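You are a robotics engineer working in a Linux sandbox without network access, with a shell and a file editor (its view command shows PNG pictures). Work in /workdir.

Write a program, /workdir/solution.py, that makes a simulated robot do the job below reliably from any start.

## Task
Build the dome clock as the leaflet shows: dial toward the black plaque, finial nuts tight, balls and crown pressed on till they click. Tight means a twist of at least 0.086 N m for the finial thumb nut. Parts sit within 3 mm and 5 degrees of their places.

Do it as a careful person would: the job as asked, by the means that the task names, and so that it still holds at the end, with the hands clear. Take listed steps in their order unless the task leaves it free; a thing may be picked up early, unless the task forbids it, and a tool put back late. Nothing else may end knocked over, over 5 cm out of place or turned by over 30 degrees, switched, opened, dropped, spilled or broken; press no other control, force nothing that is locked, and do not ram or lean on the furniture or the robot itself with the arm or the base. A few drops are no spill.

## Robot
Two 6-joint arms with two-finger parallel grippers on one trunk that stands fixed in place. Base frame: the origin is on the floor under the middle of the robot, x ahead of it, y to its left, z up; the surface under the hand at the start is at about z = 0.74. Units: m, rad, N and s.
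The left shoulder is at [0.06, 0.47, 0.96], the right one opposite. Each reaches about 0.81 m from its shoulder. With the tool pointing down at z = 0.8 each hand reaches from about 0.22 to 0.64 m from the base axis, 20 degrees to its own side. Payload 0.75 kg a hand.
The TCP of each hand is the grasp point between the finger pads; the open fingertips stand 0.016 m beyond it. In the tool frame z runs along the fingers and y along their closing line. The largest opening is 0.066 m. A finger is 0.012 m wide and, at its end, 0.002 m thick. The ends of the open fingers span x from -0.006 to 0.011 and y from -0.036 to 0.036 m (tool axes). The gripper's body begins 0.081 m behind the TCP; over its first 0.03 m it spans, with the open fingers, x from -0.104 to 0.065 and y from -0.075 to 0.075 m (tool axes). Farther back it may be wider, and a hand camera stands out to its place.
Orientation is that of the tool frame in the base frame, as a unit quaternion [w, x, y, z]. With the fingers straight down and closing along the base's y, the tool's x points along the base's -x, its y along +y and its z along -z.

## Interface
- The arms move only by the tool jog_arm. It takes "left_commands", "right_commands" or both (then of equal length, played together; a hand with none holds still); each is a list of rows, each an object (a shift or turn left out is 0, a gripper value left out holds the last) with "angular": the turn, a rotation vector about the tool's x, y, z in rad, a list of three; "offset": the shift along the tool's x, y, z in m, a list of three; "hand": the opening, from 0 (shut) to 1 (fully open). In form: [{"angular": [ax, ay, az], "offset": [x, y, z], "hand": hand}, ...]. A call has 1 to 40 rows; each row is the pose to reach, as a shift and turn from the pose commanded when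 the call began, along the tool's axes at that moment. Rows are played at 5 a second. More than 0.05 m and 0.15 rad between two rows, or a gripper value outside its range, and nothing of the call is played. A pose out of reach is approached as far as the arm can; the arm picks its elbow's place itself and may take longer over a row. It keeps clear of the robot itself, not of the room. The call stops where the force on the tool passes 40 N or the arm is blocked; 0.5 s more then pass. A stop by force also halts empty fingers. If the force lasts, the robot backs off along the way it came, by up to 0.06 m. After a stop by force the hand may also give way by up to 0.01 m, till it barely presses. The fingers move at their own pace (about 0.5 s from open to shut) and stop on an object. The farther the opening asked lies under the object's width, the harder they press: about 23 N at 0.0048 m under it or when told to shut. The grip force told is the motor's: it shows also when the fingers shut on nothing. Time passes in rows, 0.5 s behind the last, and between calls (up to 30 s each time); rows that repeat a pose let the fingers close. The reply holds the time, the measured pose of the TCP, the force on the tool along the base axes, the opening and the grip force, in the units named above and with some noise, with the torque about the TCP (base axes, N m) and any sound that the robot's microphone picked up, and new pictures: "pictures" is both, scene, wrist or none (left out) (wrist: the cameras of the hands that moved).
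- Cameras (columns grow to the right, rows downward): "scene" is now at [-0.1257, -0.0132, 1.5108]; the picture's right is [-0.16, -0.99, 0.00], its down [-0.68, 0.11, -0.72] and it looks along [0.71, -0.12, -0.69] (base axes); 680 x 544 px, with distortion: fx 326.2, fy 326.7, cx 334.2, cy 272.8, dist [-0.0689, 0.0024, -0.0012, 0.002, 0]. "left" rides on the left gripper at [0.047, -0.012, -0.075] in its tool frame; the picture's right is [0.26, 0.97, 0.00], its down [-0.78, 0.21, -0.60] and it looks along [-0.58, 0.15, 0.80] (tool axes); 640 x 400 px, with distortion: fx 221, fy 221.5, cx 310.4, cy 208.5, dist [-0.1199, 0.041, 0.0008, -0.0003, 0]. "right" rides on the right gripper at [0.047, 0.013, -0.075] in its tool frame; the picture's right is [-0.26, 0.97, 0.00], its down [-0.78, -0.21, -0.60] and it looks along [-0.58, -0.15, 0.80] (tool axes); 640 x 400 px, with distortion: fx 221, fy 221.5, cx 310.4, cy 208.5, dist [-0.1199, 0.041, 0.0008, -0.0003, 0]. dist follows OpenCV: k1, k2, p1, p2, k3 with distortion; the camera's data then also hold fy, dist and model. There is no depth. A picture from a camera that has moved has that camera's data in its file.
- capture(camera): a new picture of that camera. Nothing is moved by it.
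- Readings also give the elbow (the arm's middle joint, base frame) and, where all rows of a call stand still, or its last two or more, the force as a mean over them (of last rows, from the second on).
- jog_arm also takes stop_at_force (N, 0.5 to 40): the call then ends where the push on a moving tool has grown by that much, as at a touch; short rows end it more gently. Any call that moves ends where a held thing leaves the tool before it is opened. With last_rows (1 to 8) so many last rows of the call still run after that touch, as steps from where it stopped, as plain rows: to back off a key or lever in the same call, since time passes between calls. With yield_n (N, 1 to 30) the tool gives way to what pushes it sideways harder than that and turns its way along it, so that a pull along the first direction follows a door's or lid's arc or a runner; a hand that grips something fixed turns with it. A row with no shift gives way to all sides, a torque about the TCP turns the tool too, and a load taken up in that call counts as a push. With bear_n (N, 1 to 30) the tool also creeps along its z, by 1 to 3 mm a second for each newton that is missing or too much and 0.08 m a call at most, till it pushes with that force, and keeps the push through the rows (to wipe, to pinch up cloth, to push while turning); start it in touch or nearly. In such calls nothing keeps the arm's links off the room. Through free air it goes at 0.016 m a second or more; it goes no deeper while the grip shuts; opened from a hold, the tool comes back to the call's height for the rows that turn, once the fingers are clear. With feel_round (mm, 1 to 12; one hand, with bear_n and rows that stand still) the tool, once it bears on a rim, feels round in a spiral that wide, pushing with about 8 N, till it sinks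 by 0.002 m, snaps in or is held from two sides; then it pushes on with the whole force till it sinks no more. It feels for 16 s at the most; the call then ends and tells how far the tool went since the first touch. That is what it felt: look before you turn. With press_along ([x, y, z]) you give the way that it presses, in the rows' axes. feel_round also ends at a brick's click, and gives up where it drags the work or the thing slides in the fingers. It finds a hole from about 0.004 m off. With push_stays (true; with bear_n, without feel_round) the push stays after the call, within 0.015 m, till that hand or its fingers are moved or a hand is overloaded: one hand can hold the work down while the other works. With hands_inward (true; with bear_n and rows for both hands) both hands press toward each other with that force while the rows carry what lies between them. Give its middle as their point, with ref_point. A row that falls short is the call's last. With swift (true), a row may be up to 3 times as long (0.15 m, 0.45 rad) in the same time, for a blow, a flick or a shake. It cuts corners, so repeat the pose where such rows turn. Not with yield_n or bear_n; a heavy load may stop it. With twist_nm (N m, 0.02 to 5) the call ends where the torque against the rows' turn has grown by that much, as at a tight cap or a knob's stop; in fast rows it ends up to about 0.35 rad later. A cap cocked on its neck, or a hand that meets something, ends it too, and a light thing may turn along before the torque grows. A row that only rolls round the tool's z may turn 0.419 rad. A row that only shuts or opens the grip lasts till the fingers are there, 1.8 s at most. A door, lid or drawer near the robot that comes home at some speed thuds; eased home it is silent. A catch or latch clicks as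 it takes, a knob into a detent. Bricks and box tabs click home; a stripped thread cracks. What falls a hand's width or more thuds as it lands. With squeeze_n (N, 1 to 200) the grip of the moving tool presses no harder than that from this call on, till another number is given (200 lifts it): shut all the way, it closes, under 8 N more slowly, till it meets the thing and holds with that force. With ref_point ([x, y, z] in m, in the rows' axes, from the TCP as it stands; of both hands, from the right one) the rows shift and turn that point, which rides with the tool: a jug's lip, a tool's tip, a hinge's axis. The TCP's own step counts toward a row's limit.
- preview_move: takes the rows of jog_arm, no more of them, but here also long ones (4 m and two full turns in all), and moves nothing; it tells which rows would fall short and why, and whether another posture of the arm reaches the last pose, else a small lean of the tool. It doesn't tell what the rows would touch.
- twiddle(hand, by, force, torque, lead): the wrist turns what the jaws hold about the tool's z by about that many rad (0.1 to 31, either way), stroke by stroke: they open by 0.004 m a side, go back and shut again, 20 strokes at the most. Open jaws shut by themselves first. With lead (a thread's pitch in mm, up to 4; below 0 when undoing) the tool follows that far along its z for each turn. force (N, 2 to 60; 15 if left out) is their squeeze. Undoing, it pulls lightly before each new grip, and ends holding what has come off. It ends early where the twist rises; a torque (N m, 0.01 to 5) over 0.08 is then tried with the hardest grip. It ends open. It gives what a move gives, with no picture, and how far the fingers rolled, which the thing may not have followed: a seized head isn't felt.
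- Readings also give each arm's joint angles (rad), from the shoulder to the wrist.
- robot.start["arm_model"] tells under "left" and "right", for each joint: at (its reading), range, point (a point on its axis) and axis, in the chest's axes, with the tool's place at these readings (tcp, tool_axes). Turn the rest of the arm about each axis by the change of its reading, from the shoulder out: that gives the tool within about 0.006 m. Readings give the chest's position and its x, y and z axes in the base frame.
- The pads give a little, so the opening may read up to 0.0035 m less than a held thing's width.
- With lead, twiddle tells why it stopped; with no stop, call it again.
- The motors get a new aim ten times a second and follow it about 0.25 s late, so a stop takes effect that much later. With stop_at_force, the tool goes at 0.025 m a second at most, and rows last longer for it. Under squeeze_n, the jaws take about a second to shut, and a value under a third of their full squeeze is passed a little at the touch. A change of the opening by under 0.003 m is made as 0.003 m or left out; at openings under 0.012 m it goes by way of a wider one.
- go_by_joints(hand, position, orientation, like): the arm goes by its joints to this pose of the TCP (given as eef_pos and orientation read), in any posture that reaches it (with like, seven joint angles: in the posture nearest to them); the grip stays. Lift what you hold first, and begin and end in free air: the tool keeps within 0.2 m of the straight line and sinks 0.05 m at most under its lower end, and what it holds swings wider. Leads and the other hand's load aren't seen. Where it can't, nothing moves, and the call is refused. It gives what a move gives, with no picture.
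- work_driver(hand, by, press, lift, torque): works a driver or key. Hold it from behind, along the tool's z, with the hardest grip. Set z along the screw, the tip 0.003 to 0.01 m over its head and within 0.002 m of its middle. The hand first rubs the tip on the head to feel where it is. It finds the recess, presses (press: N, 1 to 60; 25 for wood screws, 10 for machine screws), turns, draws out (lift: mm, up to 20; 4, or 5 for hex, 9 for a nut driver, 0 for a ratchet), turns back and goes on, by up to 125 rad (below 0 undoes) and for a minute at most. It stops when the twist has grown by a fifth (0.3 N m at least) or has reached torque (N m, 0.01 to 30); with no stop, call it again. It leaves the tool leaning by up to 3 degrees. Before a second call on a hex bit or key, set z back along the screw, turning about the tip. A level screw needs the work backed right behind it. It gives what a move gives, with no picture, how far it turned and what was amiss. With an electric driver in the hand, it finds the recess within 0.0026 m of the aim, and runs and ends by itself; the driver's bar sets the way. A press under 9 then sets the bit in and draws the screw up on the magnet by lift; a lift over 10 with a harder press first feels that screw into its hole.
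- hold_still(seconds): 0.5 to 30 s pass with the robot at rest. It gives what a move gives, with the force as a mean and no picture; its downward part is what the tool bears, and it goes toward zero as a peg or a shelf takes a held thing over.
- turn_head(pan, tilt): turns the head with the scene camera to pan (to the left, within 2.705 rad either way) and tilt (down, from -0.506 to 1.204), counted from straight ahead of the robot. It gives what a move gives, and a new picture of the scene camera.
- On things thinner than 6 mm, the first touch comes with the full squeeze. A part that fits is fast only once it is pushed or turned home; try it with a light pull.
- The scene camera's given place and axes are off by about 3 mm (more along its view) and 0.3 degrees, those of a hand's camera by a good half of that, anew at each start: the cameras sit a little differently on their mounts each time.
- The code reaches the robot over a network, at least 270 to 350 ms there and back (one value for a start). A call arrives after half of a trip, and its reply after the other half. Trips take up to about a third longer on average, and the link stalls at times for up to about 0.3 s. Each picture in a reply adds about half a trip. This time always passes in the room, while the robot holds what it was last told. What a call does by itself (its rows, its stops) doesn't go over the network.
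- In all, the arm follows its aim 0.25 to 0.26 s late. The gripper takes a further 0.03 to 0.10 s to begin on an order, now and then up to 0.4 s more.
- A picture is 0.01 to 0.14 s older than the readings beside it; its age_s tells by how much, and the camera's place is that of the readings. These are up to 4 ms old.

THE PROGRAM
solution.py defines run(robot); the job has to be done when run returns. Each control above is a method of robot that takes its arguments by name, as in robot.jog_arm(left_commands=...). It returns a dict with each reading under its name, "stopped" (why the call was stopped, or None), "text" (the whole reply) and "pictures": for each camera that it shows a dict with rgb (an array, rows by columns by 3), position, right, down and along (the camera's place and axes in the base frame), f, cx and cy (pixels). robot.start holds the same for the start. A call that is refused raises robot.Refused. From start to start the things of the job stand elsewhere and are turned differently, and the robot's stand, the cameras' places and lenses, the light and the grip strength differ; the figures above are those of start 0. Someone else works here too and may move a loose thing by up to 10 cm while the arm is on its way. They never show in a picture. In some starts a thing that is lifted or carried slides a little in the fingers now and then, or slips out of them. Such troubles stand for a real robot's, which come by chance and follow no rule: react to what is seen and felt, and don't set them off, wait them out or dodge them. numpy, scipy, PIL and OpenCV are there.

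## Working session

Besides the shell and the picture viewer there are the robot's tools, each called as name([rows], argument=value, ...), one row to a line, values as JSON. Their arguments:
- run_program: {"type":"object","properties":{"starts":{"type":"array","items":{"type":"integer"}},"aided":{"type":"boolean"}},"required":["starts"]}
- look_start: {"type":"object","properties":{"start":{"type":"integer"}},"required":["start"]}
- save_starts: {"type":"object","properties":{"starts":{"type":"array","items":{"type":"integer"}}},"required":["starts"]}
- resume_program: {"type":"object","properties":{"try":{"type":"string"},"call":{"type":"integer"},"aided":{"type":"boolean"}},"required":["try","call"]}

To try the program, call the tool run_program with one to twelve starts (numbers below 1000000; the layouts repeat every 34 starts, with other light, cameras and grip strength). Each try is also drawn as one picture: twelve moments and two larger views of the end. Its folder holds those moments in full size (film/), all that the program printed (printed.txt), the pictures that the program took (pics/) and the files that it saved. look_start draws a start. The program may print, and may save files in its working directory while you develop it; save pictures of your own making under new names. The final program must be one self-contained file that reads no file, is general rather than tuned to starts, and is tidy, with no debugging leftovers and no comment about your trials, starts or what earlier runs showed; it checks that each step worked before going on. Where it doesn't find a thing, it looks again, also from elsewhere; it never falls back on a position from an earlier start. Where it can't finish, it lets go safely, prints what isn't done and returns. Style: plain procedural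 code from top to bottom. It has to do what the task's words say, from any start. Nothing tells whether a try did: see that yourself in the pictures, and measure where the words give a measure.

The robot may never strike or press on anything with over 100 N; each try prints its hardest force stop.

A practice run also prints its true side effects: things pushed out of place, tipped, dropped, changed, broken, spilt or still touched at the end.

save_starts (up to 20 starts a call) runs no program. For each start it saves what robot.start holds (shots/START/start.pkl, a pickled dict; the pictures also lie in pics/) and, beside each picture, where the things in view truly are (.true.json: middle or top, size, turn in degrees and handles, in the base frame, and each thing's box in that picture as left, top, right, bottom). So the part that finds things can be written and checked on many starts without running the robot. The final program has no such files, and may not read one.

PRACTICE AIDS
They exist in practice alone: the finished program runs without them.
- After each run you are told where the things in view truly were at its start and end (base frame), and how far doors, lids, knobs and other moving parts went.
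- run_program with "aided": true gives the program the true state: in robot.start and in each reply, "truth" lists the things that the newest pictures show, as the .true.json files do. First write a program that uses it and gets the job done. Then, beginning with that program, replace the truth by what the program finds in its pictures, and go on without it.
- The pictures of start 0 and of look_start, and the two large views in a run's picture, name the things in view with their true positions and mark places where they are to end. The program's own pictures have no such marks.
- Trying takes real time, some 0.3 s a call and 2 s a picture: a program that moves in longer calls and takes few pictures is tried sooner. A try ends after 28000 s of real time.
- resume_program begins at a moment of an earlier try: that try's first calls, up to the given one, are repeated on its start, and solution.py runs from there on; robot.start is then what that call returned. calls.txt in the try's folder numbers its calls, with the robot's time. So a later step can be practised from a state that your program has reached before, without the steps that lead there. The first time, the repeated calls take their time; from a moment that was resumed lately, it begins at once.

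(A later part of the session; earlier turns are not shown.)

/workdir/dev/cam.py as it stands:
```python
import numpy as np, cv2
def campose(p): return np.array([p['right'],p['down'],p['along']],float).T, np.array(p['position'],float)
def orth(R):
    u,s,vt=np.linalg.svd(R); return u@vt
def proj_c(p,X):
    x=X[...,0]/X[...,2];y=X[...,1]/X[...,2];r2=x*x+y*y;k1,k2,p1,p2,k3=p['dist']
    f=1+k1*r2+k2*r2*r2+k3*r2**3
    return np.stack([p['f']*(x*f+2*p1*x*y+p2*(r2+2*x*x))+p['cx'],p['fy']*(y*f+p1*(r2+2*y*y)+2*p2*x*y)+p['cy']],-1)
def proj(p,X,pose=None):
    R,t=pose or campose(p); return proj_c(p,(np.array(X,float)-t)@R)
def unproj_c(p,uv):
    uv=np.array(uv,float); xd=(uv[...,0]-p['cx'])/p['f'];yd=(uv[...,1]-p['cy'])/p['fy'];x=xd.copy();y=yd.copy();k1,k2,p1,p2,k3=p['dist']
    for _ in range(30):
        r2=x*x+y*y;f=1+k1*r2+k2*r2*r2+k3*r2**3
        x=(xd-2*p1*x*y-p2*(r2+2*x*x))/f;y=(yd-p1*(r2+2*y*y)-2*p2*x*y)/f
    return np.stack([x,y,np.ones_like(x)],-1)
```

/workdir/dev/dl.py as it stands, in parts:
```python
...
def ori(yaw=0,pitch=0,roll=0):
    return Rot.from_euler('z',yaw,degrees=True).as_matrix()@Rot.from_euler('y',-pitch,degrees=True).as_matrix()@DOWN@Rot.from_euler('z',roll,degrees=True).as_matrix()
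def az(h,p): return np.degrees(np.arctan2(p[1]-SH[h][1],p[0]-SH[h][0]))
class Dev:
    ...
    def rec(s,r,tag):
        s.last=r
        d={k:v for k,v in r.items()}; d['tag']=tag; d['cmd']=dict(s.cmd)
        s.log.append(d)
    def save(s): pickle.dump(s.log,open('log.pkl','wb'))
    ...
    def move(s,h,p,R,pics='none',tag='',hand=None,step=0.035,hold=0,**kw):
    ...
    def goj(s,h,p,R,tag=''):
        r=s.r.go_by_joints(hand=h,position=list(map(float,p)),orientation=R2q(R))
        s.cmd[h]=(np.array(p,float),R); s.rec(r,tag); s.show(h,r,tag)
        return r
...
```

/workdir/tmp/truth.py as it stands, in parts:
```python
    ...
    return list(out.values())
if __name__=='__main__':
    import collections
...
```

View /workdir/tmp/a.png

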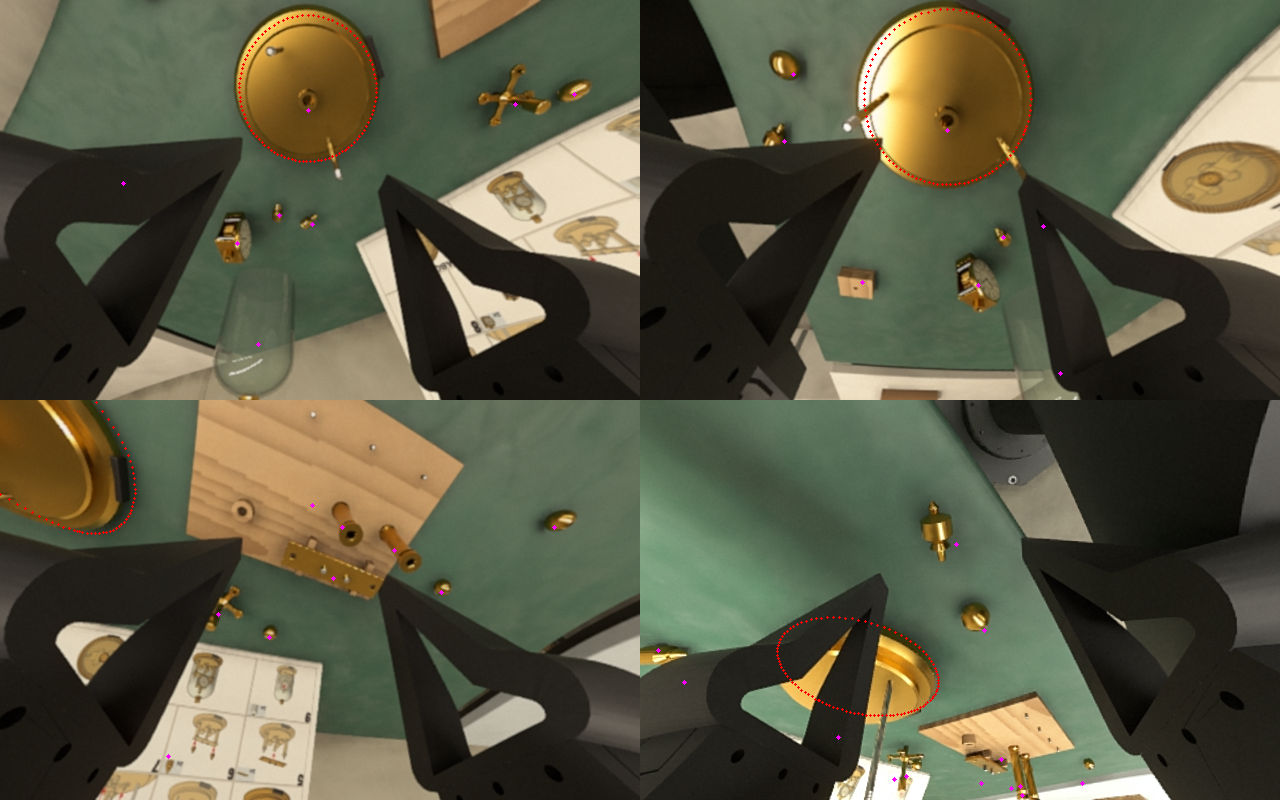

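View /workdir/tmp/b.png

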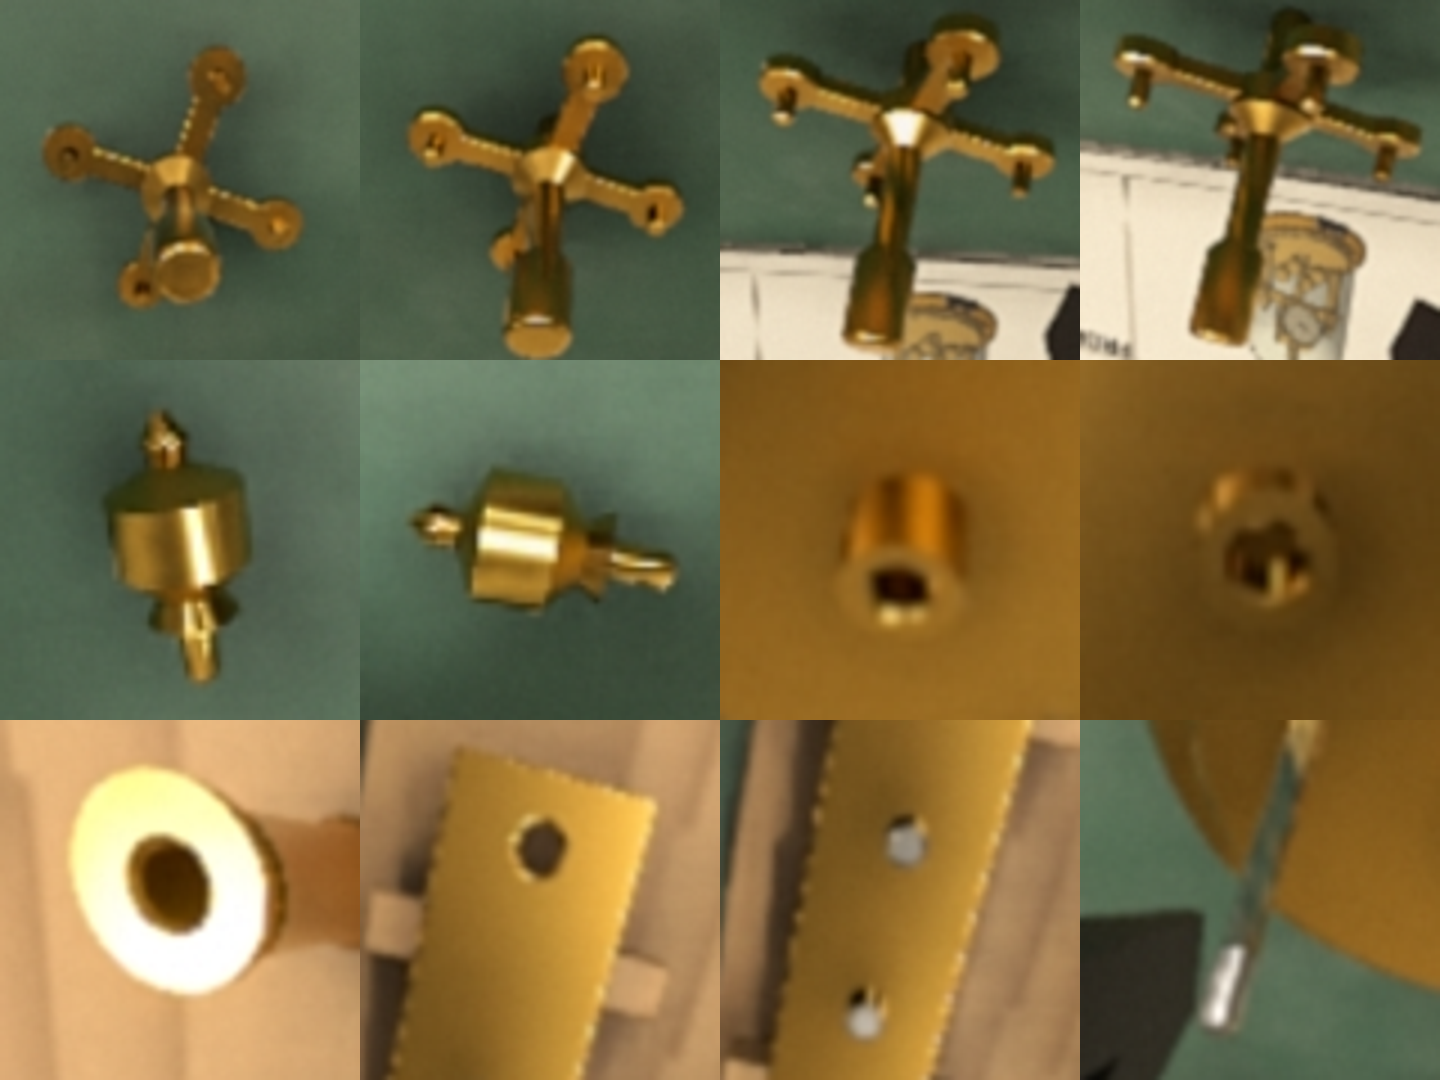

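```bash
cd /workdir; cat > dev/kin.py <<'E'
import numpy as np
from scipy.spatial.transform import Rotation as Rot
SH={'left':np.array([0.06,0.47,0.96]),'right':np.array([0.06,-0.47,0.96])}
SG={'left':-1.,'right':1.}
def Rx(a): c,s=np.cos(a),np.sin(a); return np.array([[1,0,0],[0,c,-s],[0,s,c]])
def Ry(a): c,s=np.cos(a),np.sin(a); return np.array([[c,0,s],[0,1,0],[-s,0,c]])
def Rz(a): c,s=np.cos(a),np.sin(a); return np.array([[c,-s,0],[s,c,0],[0,0,1]])
UP=np.array([0.06,0,0.3]); FORE=0.3; HAND=0.2
LO=np.array([-3.054,-1.815,0.035,-3.054,-1.8326,-3.054]);HI=np.array([3.054,1.2217,3.1067,3.054,2.199,3.054])
def q6(r,h): a=r[h+'_joint angles']; return np.array([a[0],a[1],a[3],a[4],a[5],a[6]])
def fk(h,q,full=False):
    s=SG[h]; R1=Rz(s*q[0]); R2=R1@Ry(q[1]); e=SH[h]+R2@UP; R3=R2@Ry(q[2]); w=e+R3[:,2]*FORE
    R4=R3@Rz(s*q[3]); R5=R4@Ry(q[4]); R=R5@Rz(s*q[5]); p=w+R[:,2]*HAND
    if full: return p,R,np.array([SH[h],SH[h],e,w,w,w]),np.array([s*R1[:,2],R1[:,1],R1[:,1],s*R3[:,2],R4[:,1],s*R[:,2]])
    return p,R
def jac(h,q):
    p,R,P,A=fk(h,q,True); return np.vstack([np.cross(A,p-P).T,A.T])
def ik(h,p,R):
    s=SG[h]; w=p-R[:,2]*HAND-SH[h]; az=np.arctan2(w[1],w[0]); r=np.hypot(w[0],w[1]); d=np.linalg.norm(w); a=np.linalg.norm(UP)
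    c=(d*d-a*a-FORE**2)/(2*a*FORE)
    if abs(c)>1: return None
    b=np.arccos(c); off=np.arctan2(UP[0],UP[2])
    q2=np.arctan2(r,w[2])-np.arctan2(FORE*np.sin(b),a+FORE*np.cos(b))-off; q3=b+off
    M=(Rz(az)@Ry(q2+q3)).T@R
    return np.array([s*az,q2,q3,s*np.arctan2(M[1,2],M[0,2]),np.arccos(np.clip(M[2,2],-1,1)),s*np.arctan2(M[2,1],-M[2,0])])
def ok(h,p,R,m=0.05):
    q=ik(h,np.array(p,float),R); return q is not None and (q>LO+m).all() and (q<HI-m).all() and q[2]>0.45
E
python3 - <<'E'
import sys; sys.path.insert(0,'dev')
from kin import *; from dl import *; from cam import *
np.set_printoptions(suppress=True,linewidth=200,precision=2)
L=pickle.load(open('runs/004_start12/log.pkl','rb'))
for r in L[1:31]:
    h='left'; q=q6(r,h); p,R=fk(h,q); Rm=q2R(r[h+'_orientation']); qc=ik(h,*r['cmd'][h])
    s=''
    if r.get('pictures'):
        Rc,t=campose(r['pictures'][h]); s=str(Rm.T@(t-r[h+'_eef_pos'])*1000)+str(Rot.from_matrix(Rm.T@Rc).as_rotvec(degrees=True))
    print((p-r[h+'_eef_pos'])*1000,Rot.from_matrix(R@Rm.T).as_rotvec(degrees=True),'q',q,'lag mrad',((q-qc)*1000).round(0),s)
E
grep -o 'out of reach.*' runs/004_start12/printed.txt | cut -c1-250
```

```text
[ 0.4  -0.08 -0.03] [ 0.02 -0.06  0.12] q [ 0.92  0.76  0.76 -0.01  1.63  0.01] lag mrad [-0.  1.  3. -9.  7.  9.] 
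[ 0.23  0.15 -0.55] [ 0.07  0.11 -0.02] q [ 0.92  0.77  0.81 -0.01  1.57  0.01] lag mrad [ -0.   8. -22.  -9.  14.   7.] [ 46.76 -12.54 -74.81][-31.11 -24.05  72.4 ]
[ 0.04  0.16 -1.07] [0.13 0.1  0.06] q [ 0.92  0.79  0.94 -0.01  1.41  0.01] lag mrad [ -0.   2. -13.  -9.  10.   7.] [ 46.71 -12.98 -74.53][-31.11 -23.98  72.38]
[ 0.33 -0.17 -0.34] [-0.05  0.03 -0.05] q [ 0.92  0.79  0.95 -0.01  1.41  0.69] lag mrad [-0.  2. -6. -9.  3. -9.] [ 47.   -13.11 -74.83][-31.1  -24.04  72.35]
[ 0.7   0.18 -0.32] [ 0.05 -0.03  0.08] q [ 0.92  0.79  0.94 -0.01  1.41 -0.69] lag mrad [ -0.   9. -10.  -9.   3.   5.] [ 46.68 -12.22 -74.7 ][-31.14 -24.03  72.32]
[ 0.39  0.01 -0.86] [0.19 0.1  0.06] q [ 0.92  0.3   1.9  -0.01  0.43 -0.  ] lag mrad [ -7.  19. -11.  -7.  12.  -3.] [ 47.03 -12.79 -74.75][-31.16 -23.88  72.36]
[-0.26 -0.94 -0.26] [-0.01 -0.01 -0.15] q [ 1.19  0.37  1.95 -1.07  0.55  1.65] lag mrad [ -6.  -2.  11. -19.  -2.   4.] [ 47.37 -13.12 -74.68][-31.19 -24.03  72.39]
[-0.08 -0.33 -0.75] [ 0.13 -0.    0.04] q [ 1.19  0.23  1.85 -0.79  0.72  1.3 ] lag mrad [ -3.  23.   8. -19.   5.  12.] 
[ 0.12 -0.48 -0.27] [-0.04  0.02 -0.14] q [ 0.52  0.65  0.96 -0.01  1.53  0.  ] lag mrad [ 2. -2.  6. -5. -3.  3.] 
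[ 0.06 -0.24 -0.06] [-0.    0.03 -0.  ] q [ 0.52  0.75  1.17 -0.01  1.21  0.  ] lag mrad [  2.  -3. -10.  -5.   2.   3.] [ 46.8  -12.94 -74.99][-31.07 -24.    72.37]
[-0.09 -0.72 -0.49] [ 0.05  0.09 -0.17] q [ 0.52  0.53  1.68  0.    0.6  -0.  ] lag mrad [  2.  21. -11.   0.   7.  -3.] [ 47.09 -12.84 -74.82][-31.08 -24.01  72.45]
[ 0.47 -0.32 -0.58] [ 0.06  0.04 -0.06] q [ 0.52  0.47  2.08 -0.01 -0.19  0.01] lag mrad [   -0.     5.   -16. -3151.  -401.  3147.] [ 47.32 -12.86 -74.77][-31.14 -24.    72.36]
[ 0.54 -0.68 -0.43] [ 0.04 -0.07  0.04] q [ 0.52  0.57  2.21  0.   -0.7  -0.01] lag mrad [   -0.    -5.   -13. -3140. -1402.  3135.] [ 47.68 -13.19 -74.66][-31.31 -24.    72.33]
[ 0.51 -0.28  0.11] [ 0.04 -0.   -0.04] q [ 0.51  0.12  2.21  0.01 -0.22 -0.01] lag mrad [   -2.    16.     8. -3133.  -435.  3133.] 
[-0.03 -0.32  0.  ] [-0.06  0.15 -0.08] q [ 0.03 -0.17  2.15  0.01  1.17 -0.  ] lag mrad [ 6. -6. 11. 12. -7. -2.] 
[ 0.03 -0.   -0.41] [-0.09  0.14 -0.07] q [ 0.03  0.22  2.34  0.01  0.56 -0.01] lag mrad [ 6. -9. -8. 14.  5. -7.] [ 46.97 -12.69 -74.8 ][-30.98 -24.03  72.38]
[ 0.53 -0.04 -0.03] [0.04 0.06 0.03] q [ 0.03  0.13  2.77 -0.01 -0.29  0.02] lag mrad [    6.    -8.   -11. -3149.  -592.  3161.] [ 47.12 -13.12 -75.02][-31.16 -23.91  72.33]
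[ 0.19 -0.   -0.24] [0.04 0.06 0.06] q [ 0.03 -0.55  2.57  0.02  0.61 -0.02] lag mrad [  4.   3.  17.  16. -11. -17.] 
[ 0.09 -0.15 -0.03] [-0.    0.1  -0.21] q [ 0.35  0.19  1.7  -0.    1.25  0.18] lag mrad [ -2. -11.  18.  -3. -10.   3.] 
[-0.33 -0.2  -1.18] [ 0.1   0.23 -0.14] q [ 0.35  0.33  1.82 -0.    0.98  0.18] lag mrad [ 0. -5. -8. -3.  2.  3.] [ 46.9  -12.88 -74.76][-31.1  -23.94  72.37]
[ 0.25 -0.09 -0.04] [-0.1  -0.06 -0.01] q [0.34 0.48 1.6  0.03 1.23 0.15] lag mrad [ 8. -8.  8. -2. -3.  6.] [ 47.07 -12.48 -74.96][-31.08 -24.11  72.26]
[ 0.35 -0.18 -0.63] [ 0.04 -0.02 -0.07] q [0.35 0.35 1.82 0.   0.98 1.74] lag mrad [-6. 16. -6.  3. -3. -7.] [ 47.58 -12.64 -74.59][-31.11 -23.96  72.39]
[ 0.86 -0.56  0.15] [ 0.08 -0.14 -0.13] q [ 0.35  0.35  1.82  0.    0.98 -1.39] lag mrad [-2. 12. -5.  0. -0.  7.] [ 46.63 -11.85 -74.84][-31.13 -23.97  72.48]
[ 0.22  0.47 -0.52] [0.09 0.12 0.07] q [ 0.35  0.22  1.69  0.    1.26 -1.39] lag mrad [-4. 15. 10.  0. -3.  7.] 
[ 0.07 -0.72 -0.34] [-0.05  0.01 -0.07] q [0.52 0.09 1.84 0.   1.21 0.52] lag mrad [-6. 10. -4.  2. -5. -9.] 
[ 0.12 -0.1  -0.75] [ 0.1   0.03 -0.11] q [0.52 0.14 1.93 0.   1.06 0.52] lag mrad [-5. -4. -7.  0.  2. -2.] [ 47.18 -12.96 -74.5 ][-31.16 -23.99  72.46]
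[ 0.65 -0.24 -0.35] [ 0.08 -0.01 -0.09] q [ 0.86 -0.02  2.48 -0.93  0.5   1.66] lag mrad [ -6.  11.  -9. -13.   4.  10.] [ 47.28 -12.62 -74.77][-31.13 -24.05  72.36]
[ 0.68 -0.34 -0.1 ] [-0.    0.    0.01] q [ 1.19  0.17  2.67 -1.7   0.81  2.77] lag mrad [-15.  -4. -12.  -5.   5.  -6.] [ 47.57 -12.79 -75.07][-31.19 -23.97  72.36]
[ 0.4  -0.13 -0.22] [-0.01  0.07 -0.01] q [ 1.2  -0.32  2.58 -1.15  0.91  1.97] lag mrad [ -3.   8.  11. -17.   3.  20.] 
[ 0.32 -0.06  0.02] [-0.06  0.02 -0.  ] q [ 0.36 -0.53  2.11 -0.01  1.55  0.36] lag mrad [ 10. -12.  17.  -5. -16.   8.] 
out of reach, approached as far as the arm can: row 4 (row 4: the arm would meet the robot's body; short by 0.006 m and 0.14 rad)"]
out of reach, approached as far as the arm can: row 1 (row 1: the arm would meet the robot's body; short by 0.003 m and 0.122 rad)"]
out of reach, approached as far as the arm can: row 5 (row 5: the arm would meet the robot's body; short by 0.015 m and 0.0 rad)"]
out of reach, approached as far as the arm can: row 6 (row 6: joint 6 at its end (1 is at the shoulder); short by 0.001 m and 0.07 rad)']
```

```bash
cd /workdir; cat > solution.py <<'E'
import sys; sys.path.insert(0,'/workdir/dev')
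from dl import *
import kin
def run(robot):
    D=Dev(robot); rng=np.random.default_rng(1)
    D.move('right',[0.22,-0.45,1.10],ori(0,0))
    for h,sg in (('left',1),('right',-1)):
        n=0; p0,R0=D.cmd[h]
        while n<36:
            if h=='left': p=np.array([rng.uniform(0.27,0.56),rng.uniform(-0.03,0.45),rng.uniform(0.90,1.0)])
            else: p=np.array([rng.uniform(0.27,0.48),-rng.uniform(-0.03,0.35),rng.uniform(0.90,1.0)])
            if h=='right' and p[0]>0.40 and p[1]<-0.1: continue
            R=ori(az(h,p)+rng.uniform(-25,25),rng.choice([0,0,rng.uniform(-10,30)]),0)
            if rng.random()<0.6: R=R@Rot.from_euler('z',rng.uniform(-120,120),degrees=True).as_matrix()
            p0,R0=D.cmd[h]; rv=Rot.from_matrix(R0.T@R).as_rotvec()
            qs=[kin.ik(h,p0+(p-p0)*t,R0@Rot.from_rotvec(rv*t).as_matrix()) for t in np.linspace(0,1,20)]
            if any(q is None or q[2]<0.5 or q[4]<0.3 or q[4]>2.1 or abs(q[5])>2.8 for q in qs): continue
            if np.abs(np.diff(qs,axis=0)).max()>0.4: continue
            D.move(h,p,R,'wrist','cal',hold=1,step=0.045); n+=1
        D.goj(h,[0.22,0.45*sg,1.10],ori(0,0))
    r=robot.capture(camera='scene'); D.rec(r,'scene')
    D.save()
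E
```

```text
(no output)
```

run_program(starts=[12,46], aided=true)

```text
start 12: the program ran to its end; ended at 224 s after 76 calls; force stops 0; side effects: none; picture: runs/005_start12/film.png
truly, at the start (base frame, m): clock base middle [0.392, 0.031, 0.796], turned 172.0 degrees; pendulum middle [0.521, 0.209, 0.772], turned 101.0 degrees; clock pillar middle [0.387, 0.372, 0.783], turned -98.0 degrees; clock pillar middle [0.38, 0.317, 0.783], turned -98.0 degrees; clock platform middle [0.44, 0.33, 0.766], turned -98.0 degrees; clock movement middle [0.478, -0.171, 0.776], turned 145.0 degrees; glass dome middle [0.633, -0.269, 0.851], turned -78.0 degrees; pendulum ball middle [0.43, 0.474, 0.749], turned 40.0 degrees; pendulum ball middle [0.258, 0.04, 0.749], turned -6.0 degrees; pendulum ball middle [0.346, 0.463, 0.749], turned 121.0 degrees; pendulum ball middle [0.566, 0.276, 0.749], turned -46.0 degrees; finial thumb nut middle [0.537, -0.074, 0.748], turned 97.0 degrees; finial thumb nut middle [0.493, -0.102, 0.748], turned 136.0 degrees; clock crown middle [0.237, -0.023, 0.748], turned 57.0 degrees; clock parts board middle [0.376, 0.288, 0.751], turned -98.0 degrees; crown block middle [0.31, -0.24, 0.749], turned -90.0 degrees
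truly, at the end (base frame, m): clock base middle [0.392, 0.031, 0.796], turned 172.0 degrees; pendulum middle [0.521, 0.209, 0.772], turned 101.0 degrees; clock pillar middle [0.387, 0.372, 0.783], turned -98.0 degrees; clock pillar middle [0.38, 0.317, 0.783], turned -98.0 degrees; clock platform middle [0.44, 0.33, 0.766], turned -98.0 degrees; clock movement middle [0.478, -0.171, 0.776], turned 145.0 degrees; glass dome middle [0.633, -0.269, 0.851], turned -78.0 degrees; pendulum ball middle [0.43, 0.474, 0.749], turned 40.0 degrees; pendulum ball middle [0.258, 0.04, 0.749], turned -6.0 degrees; pendulum ball middle [0.346, 0.463, 0.749], turned 121.0 degrees; pendulum ball middle [0.566, 0.276, 0.749], turned -46.0 degrees; finial thumb nut middle [0.537, -0.074, 0.748], turned 97.0 degrees; finial thumb nut middle [0.493, -0.102, 0.748], turned 136.0 degrees; clock crown middle [0.237, -0.023, 0.748], turned 57.0 degrees; crown block middle [0.31, -0.24, 0.749], turned -90.0 degrees; clock parts board middle [0.376, 0.288, 0.751], turned -98.0 degrees
e []
 171.7 cal right at [ 0.3055 -0.2511  0.9081] err [ 0.2  3.7 -0.3] [0.4 0.1 0.9] F [2.9, 2.0, -0.9] T [0.0, -0.06, 0.07] w 0.066 g 0.0 None []
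 175.8 cal right at [ 0.3648 -0.2995  0.9135] err [-4.2  1.7 -0.3] [0.3 0.2 0.6] F [-3.0, -1.3, 0.1] T [0.05, -0.04, 0.05] w 0.066 g 0.0 None []
 178.6 cal right at [ 0.3568 -0.2338  0.9335] err [-0.1 -2.8  0.6] [ 0.2 -0.  -0.8] F [-3.1, -2.1, 0.0] T [0.03, 0.0, -0.07] w 0.066 g 0.0 None []
 180.6 cal right at [ 0.2818 -0.2845  0.9916] err [ 2.9 -0.4 -1.9] [ 0.4 -0.   0.1] F [2.6, 2.3, 0.8] T [0.04, -0.03, 0.06] w 0.066 g 0.0 None []
 183.1 cal right at [ 0.3869 -0.268   0.9505] err [-3.8  1.6  0.3] [0.5 0.1 0.8] F [-3.5, -1.5, -1.0] T [-0.02, -0.07, 0.03] w 0.066 g 0.1 None []
 187.3 cal right at [ 2.874e-01 -4.000e-04  9.084e-01] err [ 2.5 -2.1  1.5] [-0.2 -0.2 -0.8] F [-3.1, -5.9, -0.3] T [0.05, 0.0, -0.08] w 0.066 g 0.1 None []
 191.4 cal right at [ 0.3793 -0.1739  0.945 ] err [-0.9  2.3 -4.7] [-0.2  0.4  0.8] F [3.6, 2.3, -0.3] T [-0.02, 0.05, 0.06] w 0.066 g 0.0 None []
 193.4 cal right at [ 0.465  -0.0625  0.9726] err [-0.4 -4.   0. ] [-0.1  0.3 -0.5] F [-3.5, -3.4, -0.2] T [-0.03, 0.06, -0.04] w 0.066 g 0.2 None []
 195.9 cal right at [ 0.3472 -0.2964  0.9887] err [-0.1  2.7 -2.8] [ 0.4  0.1 -0.1] F [2.9, 2.3, 0.0] T [0.04, 0.01, -0.06] w 0.066 g 0.0 None []
 199.1 cal right at [ 0.4586 -0.0753  0.9995] err [ 0.7 -2.   0.8] [0.1 0.4 0.1] F [-5.2, -5.7, -1.4] T [0.04, -0.01, 0.07] w 0.066 g 0.0 None []
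 201.4 cal right at [ 0.3403 -0.229   0.9201] err [-0.4  3.  -1.7] [ 0.4  0.2 -0.2] F [3.4, 2.8, 0.0] T [-0.03, 0.02, -0.02] w 0.066 g 0.0 None []
 205.0 cal right at [ 0.3474 -0.1875  0.9911] err [ 0.  -3.8  0.5] [ 0.3 -0.1 -0.7] F [-2.5, -3.3, -1.5] T [0.03, -0.03, -0.06] w 0.066 g 0.1 None []
 208.7 cal right at [ 0.2804 -0.0113  0.9541] err [ 2.5 -2.4  1.7] [-0.2 -0.3 -0.6] F [-2.7, -4.3, -1.6] T [0.05, 0.02, -0.09] w 0.066 g 0.1 None []
 213.3 cal right at [ 0.4267 -0.0293  0.9208] err [-2.9  0.9  0.8] [-0.   0.   0.6] F [-3.6, -4.3, 0.1] T [0.04, -0.01, 0.03] w 0.066 g 0.1 None []
 218.2 cal right at [ 0.3827 -0.1378  0.9532] err [ 1.4  1.2 -4.8] [-0.3  0.5 -0.5] F [3.8, 4.1, 0.1] T [0.03, -0.03, -0.09] w 0.066 g 0.1 None []
 220.4 cal right at [ 0.3782 -0.2671  0.9968] err [ 0.4  3.5 -3.1] [0.3 0.3 0.6] F [3.0, 2.1, 0.6] T [0.05, -0.04, 0.07] w 0.066 g 0.0 None []
 222.9  right at [ 0.2207 -0.4487  1.0981] err [ 0.7  1.3 -1.9] [0.1 0.6 0.9] F [1.6, 1.1, 2.0] T [0.0, 0.0, 0.05] w 0.066 g 0.0 None []

start 46: the program ran to its end; ended at 229 s after 76 calls; force stops 0; side effects: none; picture: runs/005_start46/film.png
truly, at the start (base frame, m): clock base middle [0.392, 0.031, 0.796], turned 172.0 degrees; pendulum middle [0.521, 0.209, 0.772], turned 101.0 degrees; clock pillar middle [0.387, 0.372, 0.783], turned -98.0 degrees; clock pillar middle [0.38, 0.317, 0.783], turned -98.0 degrees; clock platform middle [0.44, 0.33, 0.766], turned -98.0 degrees; clock movement middle [0.478, -0.171, 0.776], turned 145.0 degrees; glass dome middle [0.633, -0.269, 0.851], turned -78.0 degrees; pendulum ball middle [0.43, 0.474, 0.749], turned 40.0 degrees; pendulum ball middle [0.258, 0.04, 0.749], turned -6.0 degrees; pendulum ball middle [0.346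, 0.463, 0.749], turned 121.0 degrees; pendulum ball middle [0.566, 0.276, 0.749], turned -46.0 degrees; finial thumb nut middle [0.537, -0.074, 0.748], turned 97.0 degrees; finial thumb nut middle [0.493, -0.102, 0.748], turned 136.0 degrees; clock crown middle [0.237, -0.023, 0.748], turned 57.0 degrees; crown block middle [0.31, -0.24, 0.749], turned -90.0 degrees; clock parts board middle [0.376, 0.288, 0.751], turned -98.0 degrees
truly, at the end (base frame, m): clock base middle [0.392, 0.031, 0.796], turned 172.0 degrees; pendulum middle [0.521, 0.209, 0.772], turned 101.0 degrees; clock pillar middle [0.387, 0.372, 0.783], turned -98.0 degrees; clock pillar middle [0.38, 0.317, 0.783], turned -98.0 degrees; clock platform middle [0.44, 0.33, 0.766], turned -98.0 degrees; clock movement middle [0.478, -0.171, 0.776], turned 145.0 degrees; glass dome middle [0.633, -0.269, 0.851], turned -78.0 degrees; pendulum ball middle [0.43, 0.474, 0.749], turned 40.0 degrees; pendulum ball middle [0.258, 0.04, 0.749], turned -6.0 degrees; pendulum ball middle [0.346, 0.463, 0.749], turned 121.0 degrees; pendulum ball middle [0.566, 0.276, 0.749], turned -46.0 degrees; finial thumb nut middle [0.537, -0.074, 0.748], turned 97.0 degrees; finial thumb nut middle [0.493, -0.102, 0.748], turned 136.0 degrees; clock crown middle [0.237, -0.023, 0.748], turned 57.0 degrees; crown block middle [0.31, -0.24, 0.749], turned -90.0 degrees; clock parts board middle [0.376, 0.288, 0.751], turned -98.0 degrees
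0.1 None []
 175.8 cal right at [ 0.3043 -0.251   0.908 ] err [-1.   3.8 -0.4] [0.6 0.1 0.5] F [3.4, 1.3, -0.9] T [-0.03, 0.04, 0.07] w 0.066 g 0.1 None []
 179.9 cal right at [ 0.3643 -0.2994  0.9133] err [-4.7  1.8 -0.5] [0.6 0.  0.5] F [-3.1, -1.4, -0.1] T [0.02, -0.02, 0.03] w 0.066 g 0.1 None []
 182.9 cal right at [ 0.355  -0.2334  0.9342] err [-1.9 -2.4  1.3] [ 0.5  0.1 -0.8] F [-2.5, -3.0, -0.1] T [0.01, -0.03, -0.07] w 0.066 g 0.1 None []
 185.0 cal right at [ 0.2801 -0.2835  0.9942] err [1.2 0.6 0.7] [ 0.4  0.1 -0. ] F [2.8, 2.2, 0.0] T [0.03, -0.06, 0.09] w 0.066 g 0.0 None []
 187.5 cal right at [ 0.3875 -0.2687  0.9518] err [-3.2  0.9  1.6] [ 0.6 -0.1  0.9] F [-3.4, -2.5, -0.8] T [-0.01, -0.04, 0.03] w 0.066 g 0.1 None []
 191.8 cal right at [2.855e-01 2.000e-04 9.088e-01] err [ 0.6 -1.5  1.9] [ 0.1 -0.3 -0.7] F [-1.1, -1.8, 0.0] T [-0.02, 0.08, -0.04] w 0.066 g 0.0 None []
 195.9 cal right at [ 0.3791 -0.1741  0.9456] err [-1.1  2.1 -4.1] [0.1 0.4 0.5] F [3.3, 2.9, 0.2] T [0.01, 0.05, 0.05] w 0.066 g 0.2 None []
 198.0 cal right at [ 0.4651 -0.0617  0.9735] err [-0.3 -3.2  0.9] [ 0.   0.4 -0.8] F [-4.5, -3.4, -0.5] T [-0.01, 0.02, -0.08] w 0.066 g 0.1 None []
 200.6 cal right at [ 0.349  -0.2943  0.9922] err [1.7 4.8 0.7] [ 0.8  0.3 -0.2] F [2.9, 2.0, 0.5] T [0.04, -0.01, -0.05] w 0.066 g 0.1 None []
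 203.9 cal right at [ 0.4571 -0.0758  1.    ] err [-0.8 -2.5  1.3] [0.3 0.2 0. ] F [-4.7, -5.5, -1.5] T [0.02, 0.0, 0.08] w 0.066 g 0.0 None []
 206.2 cal right at [ 0.3409 -0.2292  0.9185] err [ 0.2  2.8 -3.3] [ 0.4  0.2 -0.3] F [2.8, 2.3, 0.3] T [-0.02, 0.0, -0.02] w 0.066 g 0.1 None []
 209.9 cal right at [ 0.3478 -0.1878  0.9915] err [ 0.4 -4.1  0.9] [ 0.4  0.2 -1.1] F [-2.4, -2.0, -1.5] T [0.03, -0.04, -0.05] w 0.066 g 0.1 None []
 213.6 cal right at [ 0.2783 -0.0116  0.9521] err [ 0.4 -2.7 -0.3] [-0.1 -0.3 -0.6] F [-2.5, -5.0, -1.0] T [-0.05, 0.01, -0.05] w 0.066 g 0.1 None []
 218.3 cal right at [ 0.4267 -0.0298  0.9221] err [-2.9  0.4  2.1] [0.2 0.3 0.4] F [-4.0, -3.9, 0.8] T [0.01, 0.03, 0.04] w 0.066 g 0.1 None []
 223.3 cal right at [ 0.382  -0.1376  0.9545] err [ 0.7  1.4 -3.5] [-0.1  0.7 -0.7] F [4.5, 3.9, 0.9] T [0.06, -0.04, -0.05] w 0.066 g 0.0 None []
 225.6 cal right at [ 0.3771 -0.2675  0.9986] err [-0.7  3.1 -1.3] [0.5 0.2 0.5] F [3.5, 2.4, 0.2] T [0.03, -0.06, 0.08] w 0.066 g 0.0 None []
 228.2  right at [ 0.2211 -0.4487  1.0984] err [ 1.1  1.3 -1.6] [0.  0.2 0.8] F [0.8, 0.3, 2.2] T [0.03, -0.03, 0.08] w 0.066 g 0.2 None []
```

```bash
cd /workdir; cat > dev/sfm.py <<'E'
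import sys; sys.path.insert(0,'/workdir/dev')
import numpy as np, cv2, pickle, scipy.sparse as sp, scipy.sparse.linalg as spl
from cam import *; from kin import *; from dl import q2R
from scipy.spatial.transform import Rotation as Rot
def views(run):
    L=pickle.load(open(run+'/log.pkl','rb')); V=[]
    for r in L:
        for h,p in r.get('pictures',{}).items():
            if h=='scene': continue
            R,t=campose(p); V.append(dict(h=h,p=p,R0=orth(R),t0=t,q=q6(r,h),r=r))
    return V
def feats(V):
    sift=cv2.SIFT_create(contrastThreshold=0.012,edgeThreshold=8)
    for h in ('left','right'):
        vs=[v for v in V if v['h']==h]
        if not vs: continue
        m=np.median([v['p']['rgb'].max(2) for v in vs],0)<62
        m=cv2.dilate(cv2.morphologyEx(m.astype(np.uint8),cv2.MORPH_OPEN,np.ones((3,3))),np.ones((13,13)))
        for v in vs:
            rgb=v['p']['rgb'].astype(np.float32)
            brass=cv2.dilate(((rgb[...,2]<0.42*rgb[...,0])&(rgb[...,0]>40)).astype(np.uint8),np.ones((5,5)))
            g=np.log(rgb.mean(2)+8); g=g-cv2.GaussianBlur(g,(0,0),12); s=np.sqrt(cv2.GaussianBlur(g*g,(0,0),8))+0.02
            g=np.clip(128+45*g/s,0,255).astype(np.uint8)
            k,d=sift.detectAndCompute(g,((m==0)&(brass==0)).astype(np.uint8))
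            v['uv']=np.array([x.pt for x in k])-0.25; v['d']=np.sqrt(d/d.sum(1,keepdims=True)); v['ray']=unproj_c(v['p'],v['uv']); v['sz']=np.array([x.size for x in k])
def match(V):
    par={}
    def root(a):
        while par.setdefault(a,a)!=a: a=par[a]
        return a
    for i,a in enumerate(V):
        for j in range(i+1,len(V)):
            b=V[j]
            if np.linalg.norm(a['t0']-b['t0'])>0.3: continue
            S=a['d']@b['d'].T; k=S.argmax(1); s1=S.max(1); mut=S.argmax(0)[k]==np.arange(len(k)); S[np.arange(len(k)),k]=0
            good=mut&((2-2*s1)<0.6*(2-2*S.max(1))); ia=np.where(good)[0]; ib=k[good]
            if len(ia)<15: continue
            E,inl=cv2.findEssentialMat(a['ray'][ia,:2].copy(),b['ray'][ib,:2].copy(),np.eye(3),cv2.RANSAC,0.999,1.2/221)
            if inl is None or inl.sum()<15: continue
            for x,y in zip(ia[inl[:,0]>0],ib[inl[:,0]>0]): par[root((i,x))]=root((j,y))
    tr={}
    for a in list(par): tr.setdefault(root(a),[]).append(a)
    return [t for t in tr.values() if len(t)>=3 and len(set(i for i,_ in t))==len(t)]
def skew(v):
    z=np.zeros(v.shape[:-1]); return np.stack([np.stack([z,-v[...,2],v[...,1]],-1),np.stack([v[...,2],z,-v[...,0]],-1),np.stack([-v[...,1],v[...,0],z],-1)],-2)
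def ba(V,tracks):
    R=np.array([v['R0'] for v in V]); T=np.array([v['t0'] for v in V]); X=[];ci=[];pi=[];ob=[];sz=[]
    for t in tracks:
        A=np.zeros((3,3));b=np.zeros(3)
        for i,k in t:
            d=R[i]@V[i]['ray'][k]; d/=np.linalg.norm(d); M=np.eye(3)-np.outer(d,d); A+=M;b+=M@T[i]
        x=np.linalg.solve(A,b)
        if min(((x-T[i])@R[i])[2] for i,k in t)<0.08 or np.linalg.norm(x)>3: continue
        for i,k in t: ci.append(i);pi.append(len(X));ob.append(V[i]['ray'][k][:2]);sz.append(V[i]['sz'][k])
        X.append(x)
    X=np.array(X);ci=np.array(ci);pi=np.array(pi);ob=np.array(ob);n=len(V);m=len(X);sz=np.array(sz)
    for it,c in enumerate([10,10,5,5,3,2,2,1,1,.7,.7,.5,.5,.5,.5,.5,.5,.5]):
        Y=np.einsum('nij,ni->nj',R[ci],X[pi]-T[ci]); z=np.maximum(Y[:,2],0.03); e=(Y[:,:2]/z[:,None]-ob)*221
        w=np.sqrt(1/(1+(e**2).sum(1)/c**2))/0.4/np.maximum(1,sz/5)
        P=np.zeros((len(Y),2,3));P[:,0,0]=P[:,1,1]=1/z;P[:,0,2]=-Y[:,0]/z**2;P[:,1,2]=-Y[:,1]/z**2;P*=221*w[:,None,None]
        JX=P@R[ci].transpose(0,2,1); JR=JX@skew(X[pi]-T[ci])
        D=np.concatenate([-JX,JR,JX],2); cols=np.concatenate([ci[:,None]*6+np.arange(6),6*n+pi[:,None]*3+np.arange(3)],1)
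        J=sp.csr_matrix((D.ravel(),(np.repeat(np.arange(2*len(Y)),9),np.repeat(cols,2,0).ravel())),shape=(2*len(Y),6*n+3*m))
        pw=np.r_[np.tile([1/.05**2]*3+[1/.5**2]*3,n),np.full(3*m,100.)]
        pr=np.r_[np.c_[T-np.array([v['t0'] for v in V]),Rot.from_matrix(R@np.array([v['R0'].T for v in V])).as_rotvec()].ravel(),np.zeros(3*m)]
        H=(J.T@J+sp.diags(pw)).tocsr(); g=J.T@(e*w[:,None]).ravel()+pw*pr
        A=H[:6*n,:6*n].toarray();B=H[:6*n,6*n:];C=H[6*n:,6*n:].tobsr((3,3)); Ci=sp.bsr_matrix((np.linalg.inv(C.data),C.indices,C.indptr),shape=C.shape).tocsr()
        BC=B@Ci; S=A-(BC@B.T).toarray(); dc=-np.linalg.solve(S,g[:6*n]-BC@g[6*n:]); dx=-Ci@(g[6*n:]+B.T@dc)
        dc=dc.reshape(n,6);T=T+dc[:,:3];R=Rot.from_rotvec(dc[:,3:]).as_matrix()@R;X=X+dx.reshape(m,3)
    en=np.linalg.norm(e,axis=1); print('pts',m,'obs',len(ci),'med err',np.median(en))
    for i,v in enumerate(V): v['R']=R[i];v['t']=T[i];v['n']=int(((ci==i)&(en<1)).sum())
    return X
if __name__=='__main__':
    run=sys.argv[1]; V=views(run); feats(V); print([len(v['uv']) for v in V][:10]); tr=match(V); X=ba(V,tr)
    print([v['n'] for v in V])
    for v in V: del v['d']
    pickle.dump((V,X),open(run+'/sfm.pkl','wb'))
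E
time python3 dev/sfm.py runs/005_start12; python3 dev/sfm.py runs/005_start46
```

```text
[1650, 1423, 1882, 1611, 1813, 1937, 1780, 1500, 1838, 1566]
pts 1831 obs 10051 med err 0.2969688932214411
[10, 93, 163, 153, 148, 169, 181, 72, 336, 0, 270, 129, 57, 271, 57, 240, 253, 64, 169, 135, 22, 143, 151, 148, 50, 60, 68, 251, 223, 88, 57, 120, 16, 74, 64, 124, 148, 84, 144, 165, 173, 138, 171, 103, 155, 125, 94, 148, 153, 6, 136, 86, 2, 196, 167, 53, 40, 32, 83, 171, 28, 22, 107, 129, 148, 30, 13, 228, 45, 100, 15, 40]
[1801, 1719, 2000, 1869, 1946, 1930, 1858, 1602, 1961, 1737]
pts 2101 obs 11257 med err 0.30948568459008413
[12, 99, 161, 118, 140, 130, 148, 50, 312, 0, 223, 121, 72, 299, 58, 203, 232, 70, 165, 141, 16, 131, 127, 139, 50, 77, 63, 268, 210, 78, 67, 123, 23, 49, 96, 133, 172, 124, 172, 177, 209, 140, 219, 169, 212, 166, 73, 178, 186, 38, 165, 115, 7, 293, 170, 92, 73, 61, 116, 244, 86, 44, 139, 117, 190, 53, 39, 297, 95, 81, 47, 69]
real	1m7.704s
user	2m2.556s
sys	0m0.942s
```

```bash
cd /workdir; cat > tmp/err.py <<'E'
import sys; sys.path.insert(0,'/workdir/dev')
from sfm import *
from scipy.optimize import least_squares
np.set_printoptions(suppress=True,linewidth=200,precision=2)
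V,X=pickle.load(open(sys.argv[1]+'/sfm.pkl','rb'))
V=[v for v in V if v['n']>60]
for v in V:
    h=v['h']; r=v['r']; v['pe']=np.array(r[h+'_eef_pos']); v['Re']=q2R(r[h+'_orientation'])
mount={h:(Rot.from_matrix([v['Re'].T@v['R0'] for v in V if v['h']==h]).mean().as_matrix(),np.mean([v['Re'].T@(v['t0']-v['pe']) for v in V if v['h']==h],0)) for h in SH}
def model(x,v,mode):
    h=v['h']; k=0 if h=='left' else 1
    y=x[7+k*NP:7+(k+1)*NP]; q=v['q']; p,R,P,A=fk(h,q,True)
    dq=y[:6].copy()
    g=np.array([0,0,-1.])
    if 'g' in mode:
        tau=np.array([A[j]@np.cross(p-R[:,2]*0.1-P[j],g) for j in range(6)]); dq+=y[12:18]*tau
    if 'b' in mode:
        qc=ik(h,*v['r']['cmd'][h]); dq+=y[18:24]*np.tanh((q-qc)/0.003)
    if 's' in mode:
        dq+=y[24:30]*np.sin(q)+y[30:36]*np.cos(q)
    p1,R1=fk(h,q+dq); dR=R1@R.T
    t=p1+dR@(v['t0']-p); Rc=dR@v['R0']
    t=t+R1@y[6:9]; Rc=R1@Rot.from_rotvec(y[9:12]).as_matrix()@R1.T@Rc
    return t,Rc
NP=36
def res(x,mode):
    G=Rot.from_rotvec(x[:3]).as_matrix(); out=[]
    for v in V:
        t,R=model(x,v,mode); c=np.array([.4,0,.9])
        out.append(np.r_[(t-(c+(1+x[6])*G@(v['t']-c)+x[3:6]))*1000,Rot.from_matrix(R@(G@v['R']).T).as_rotvec()*300])
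    return np.array(out)
for mode in ['','g','b','gb','gbs']:
    s=least_squares(lambda x:np.r_[res(x,mode).ravel(),x*10],np.zeros(7+2*NP),loss='soft_l1')
    e=res(s.x,mode); print('mode',mode,'rms',np.sqrt((e**2).mean(0)),'mad',np.median(abs(e),0)*1.48)
    print(' gauge',s.x[:7]*1000)
    for k in range(2):
        y=s.x[7+k*NP:7+(k+1)*NP]*1000; print('  dq',y[:6].round(0),'mount',y[6:12].round(1),'g',y[12:18].round(0),'b',y[18:24].round(1),y[24:].round(0) if 's' in mode else '')
E
python3 tmp/err.py runs/005_start12; python3 tmp/err.py runs/005_start46
```

```text
mode  rms [0.43 0.28 0.66 0.49 0.52 0.5 ] mad [0.32 0.35 0.5  0.42 0.42 0.31]
 gauge [ -1.11 -34.57  -7.35  11.65   2.5   -2.56  34.22]
  dq [  5.   1.  -4. -26. -14.  12.] mount [ -1.8  -0.8   1.6   0.5  -4.3 -12.5] g [0. 0. 0. 0. 0. 0.] b [-0.  0. -0.  0. -0. -0.] 
  dq [  3.  -3.  -1.   1. -31.  32.] mount [-0.8  1.2 -3.1 -1.7 -2.3 28.3] g [0. 0. 0. 0. 0. 0.] b [0. 0. 0. 0. 0. 0.] 
mode g rms [0.43 0.28 0.65 0.45 0.49 0.5 ] mad [0.32 0.32 0.51 0.34 0.37 0.32]
 gauge [ -1.28 -34.7   -7.38  11.68   2.48  -2.27  34.2 ]
  dq [  5.   1.  -2. -26. -13.  12.] mount [ -1.8  -0.8   1.5   0.5  -4.3 -12.5] g [ -0.  -1.  -9. -18.  31.   0.] b [ 0. -0.  0.  0. -0. -0.] 
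  dq [  3.  -2.  -5.   2. -32.  31.] mount [-0.8  1.2 -3.7 -0.7 -2.3 28.5] g [ -0.  -1.  14.  12. -87.   0.] b [0. 0. 0. 0. 0. 0.] 
mode b rms [0.42 0.28 0.61 0.4  0.5  0.49] mad [0.33 0.3  0.38 0.36 0.41 0.34]
 gauge [ -1.63 -36.07  -7.56  12.06   2.2   -2.15  34.57]
  dq [  5.   1.  -5. -26. -14.  11.] mount [ -1.7  -0.8   1.7   0.5  -3.9 -13.6] g [ 0.  0. -0.  0. -0.  0.] b [-0.5  0.6  0.1  1.4  0.2  0.5] 
  dq [  2.  -3.  -2.   2. -32.  32.] mount [-0.7  1.3 -3.6 -0.5 -2.8 27. ] g [-0.  0.  0.  0.  0.  0.] b [-0.2  0.2  0.4 -1.3 -0.8  0.4] 
mode gb rms [0.42 0.28 0.59 0.37 0.48 0.49] mad [0.34 0.31 0.48 0.35 0.41 0.36]
 gauge [ -1.91 -36.48  -7.71  12.07   2.09  -1.53  34.59]
  dq [  5.   0.  -2. -26. -13.  10.] mount [ -1.7  -0.8   1.6   0.5  -4.  -13.8] g [  0.   1. -12.  -7.  38.  -0.] b [-0.5  0.6  0.1  1.5  0.2  0.5] 
  dq [  2.  -4.  -4.   2. -31.  32.] mount [-0.8  1.3 -4.1  0.  -2.8 27.4] g [  0.   2.  11.  -4. -82.  -0.] b [-0.2  0.3  0.4 -1.4 -0.5  0.4] 
mode gbs rms [0.39 0.25 0.51 0.35 0.48 0.44] mad [0.37 0.28 0.45 0.36 0.39 0.35]
 gauge [ -1.95 -36.94  -6.97  11.89   2.66  -0.69  34.81]
  dq [  3. -12.   4. -10. -33.  10.] mount [ -1.7  -0.8   1.9   0.3  -4.2 -13.9] g [ 0. -6.  6. -1.  2. -0.] b [-0.2  0.7  0.4  1.5  0.3  0.9] [  3.   5. -12.  13.  19.   2.   0.  11.   2. -16.  14.  -0.]
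  dq [ -4. -16.  -0.   1. -64.  31.] mount [-0.7  1.  -4.7  0.4 -2.8 25.9] g [ -0.  39.  -7.  -1. -43.   0.] b [-0.2  0.2  0.5 -1.5 -0.1  0. ] [ 4. -9. -2.  4. 35. -3.  7. -1. -3.  0.  3.  3.]
mode  rms [0.4  0.42 0.63 0.52 0.59 0.35] mad [0.36 0.38 0.64 0.44 0.43 0.26]
 gauge [  6.43 -33.12 -13.76   9.91   1.43  -3.49  33.42]
  dq [  7.   1.  -3. -26. -18.   8.] mount [ -0.9  -0.3  -0.9  -0.1  -2.4 -14.7] g [-0. -0.  0.  0. -0.  0.] b [ 0.  0.  0. -0. -0. -0.] 
  dq [  1.  -7.   3.   2. -31.  32.] mount [-0.3  2.4 -0.1  0.9 -0.6 28.9] g [0. 0. 0. 0. 0. 0.] b [0. 0. 0. 0. 0. 0.] 
mode g rms [0.4  0.43 0.62 0.48 0.59 0.35] mad [0.34 0.37 0.59 0.37 0.44 0.25]
 gauge [  6.7  -32.95 -13.85   9.92   1.42  -2.4   33.61]
  dq [  7.   0.   5. -26. -17.   8.] mount [ -0.8  -0.3  -1.7  -0.2  -2.4 -14.8] g [  0.   2. -30. -28.  16.   0.] b [-0.  0. -0.  0.  0.  0.] 
  dq [  1.  -8.  14.   2. -30.  32.] mount [-0.3  2.4 -1.   1.1 -0.6 29.3] g [ -0.   2. -42.  23.  -0.   0.] b [0. 0. 0. 0. 0. 0.] 
mode b rms [0.42 0.4  0.57 0.41 0.56 0.32] mad [0.38 0.3  0.55 0.23 0.49 0.26]
 gauge [  5.02 -35.31 -13.86  10.76   0.83  -2.6   33.46]
  dq [  7.   1.  -6. -26. -18.   9.] mount [ -0.9  -0.2  -0.3  -0.2  -2.2 -14. ] g [ 0. -0.  0. -0. -0. -0.] b [-0.  -0.1 -0.1  2.7  0.3  0.2] 
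  dq [  0.  -7.   2.   0. -31.  33.] mount [-0.2  2.5 -0.9  1.  -0.4 27.4] g [ 0. -0. -0. -0.  0. -0.] b [-0.1 -0.2 -0.2 -1.9 -0.3 -0. ] 
mode gb rms [0.41 0.41 0.55 0.4  0.54 0.32] mad [0.37 0.3  0.5  0.24 0.5  0.25]
 gauge [  4.48 -35.04 -14.25  10.76   0.57  -1.9   33.75]
  dq [  7.   4.  -1. -26. -18.   8.] mount [ -0.9  -0.2  -1.1  -0.2  -2.2 -14.1] g [ -0.  -6. -18. -13.  13.  -0.] b [-0.1 -0.2  0.   2.7  0.5  0.2] 
  dq [  0. -10.  11.   0. -29.  33.] mount [-0.2  2.5 -1.5  0.9 -0.5 28.1] g [  0.   7. -35.  21.   1.   0.] b [-0.1 -0.  -0.  -2.1 -0.2 -0.1] 
mode gbs rms [0.38 0.41 0.52 0.41 0.5  0.31] mad [0.33 0.29 0.4  0.28 0.49 0.25]
 gauge [  4.22 -35.28 -14.04  11.     0.1   -2.71  34.72]
  dq [  4.  15. -11. -14.   2.   9.] mount [ -0.8  -0.3  -0.4  -0.1  -2.2 -13.9] g [ -0. -34.  23.  -2.   1.   0.] b [-0.1  0.   0.3  2.6  0.6  0.2] [  2.  13.  -4.  20. -18.  -0.   3.  -1.  -5. -12. -11.  -1.]
  dq [-11.   4.   1.  -0. -18.  29.] mount [-0.2  2.6 -1.1  0.9 -0.7 31.5] g [ -0. -26.  -9.   1.   9.   0.] b [-0.1  0.  -0.1 -2.3 -0.3  0.2] [  9.   9.   5. -17. -11.   1.   5.  -3.  -0.   0.  -4.  -1.]
```

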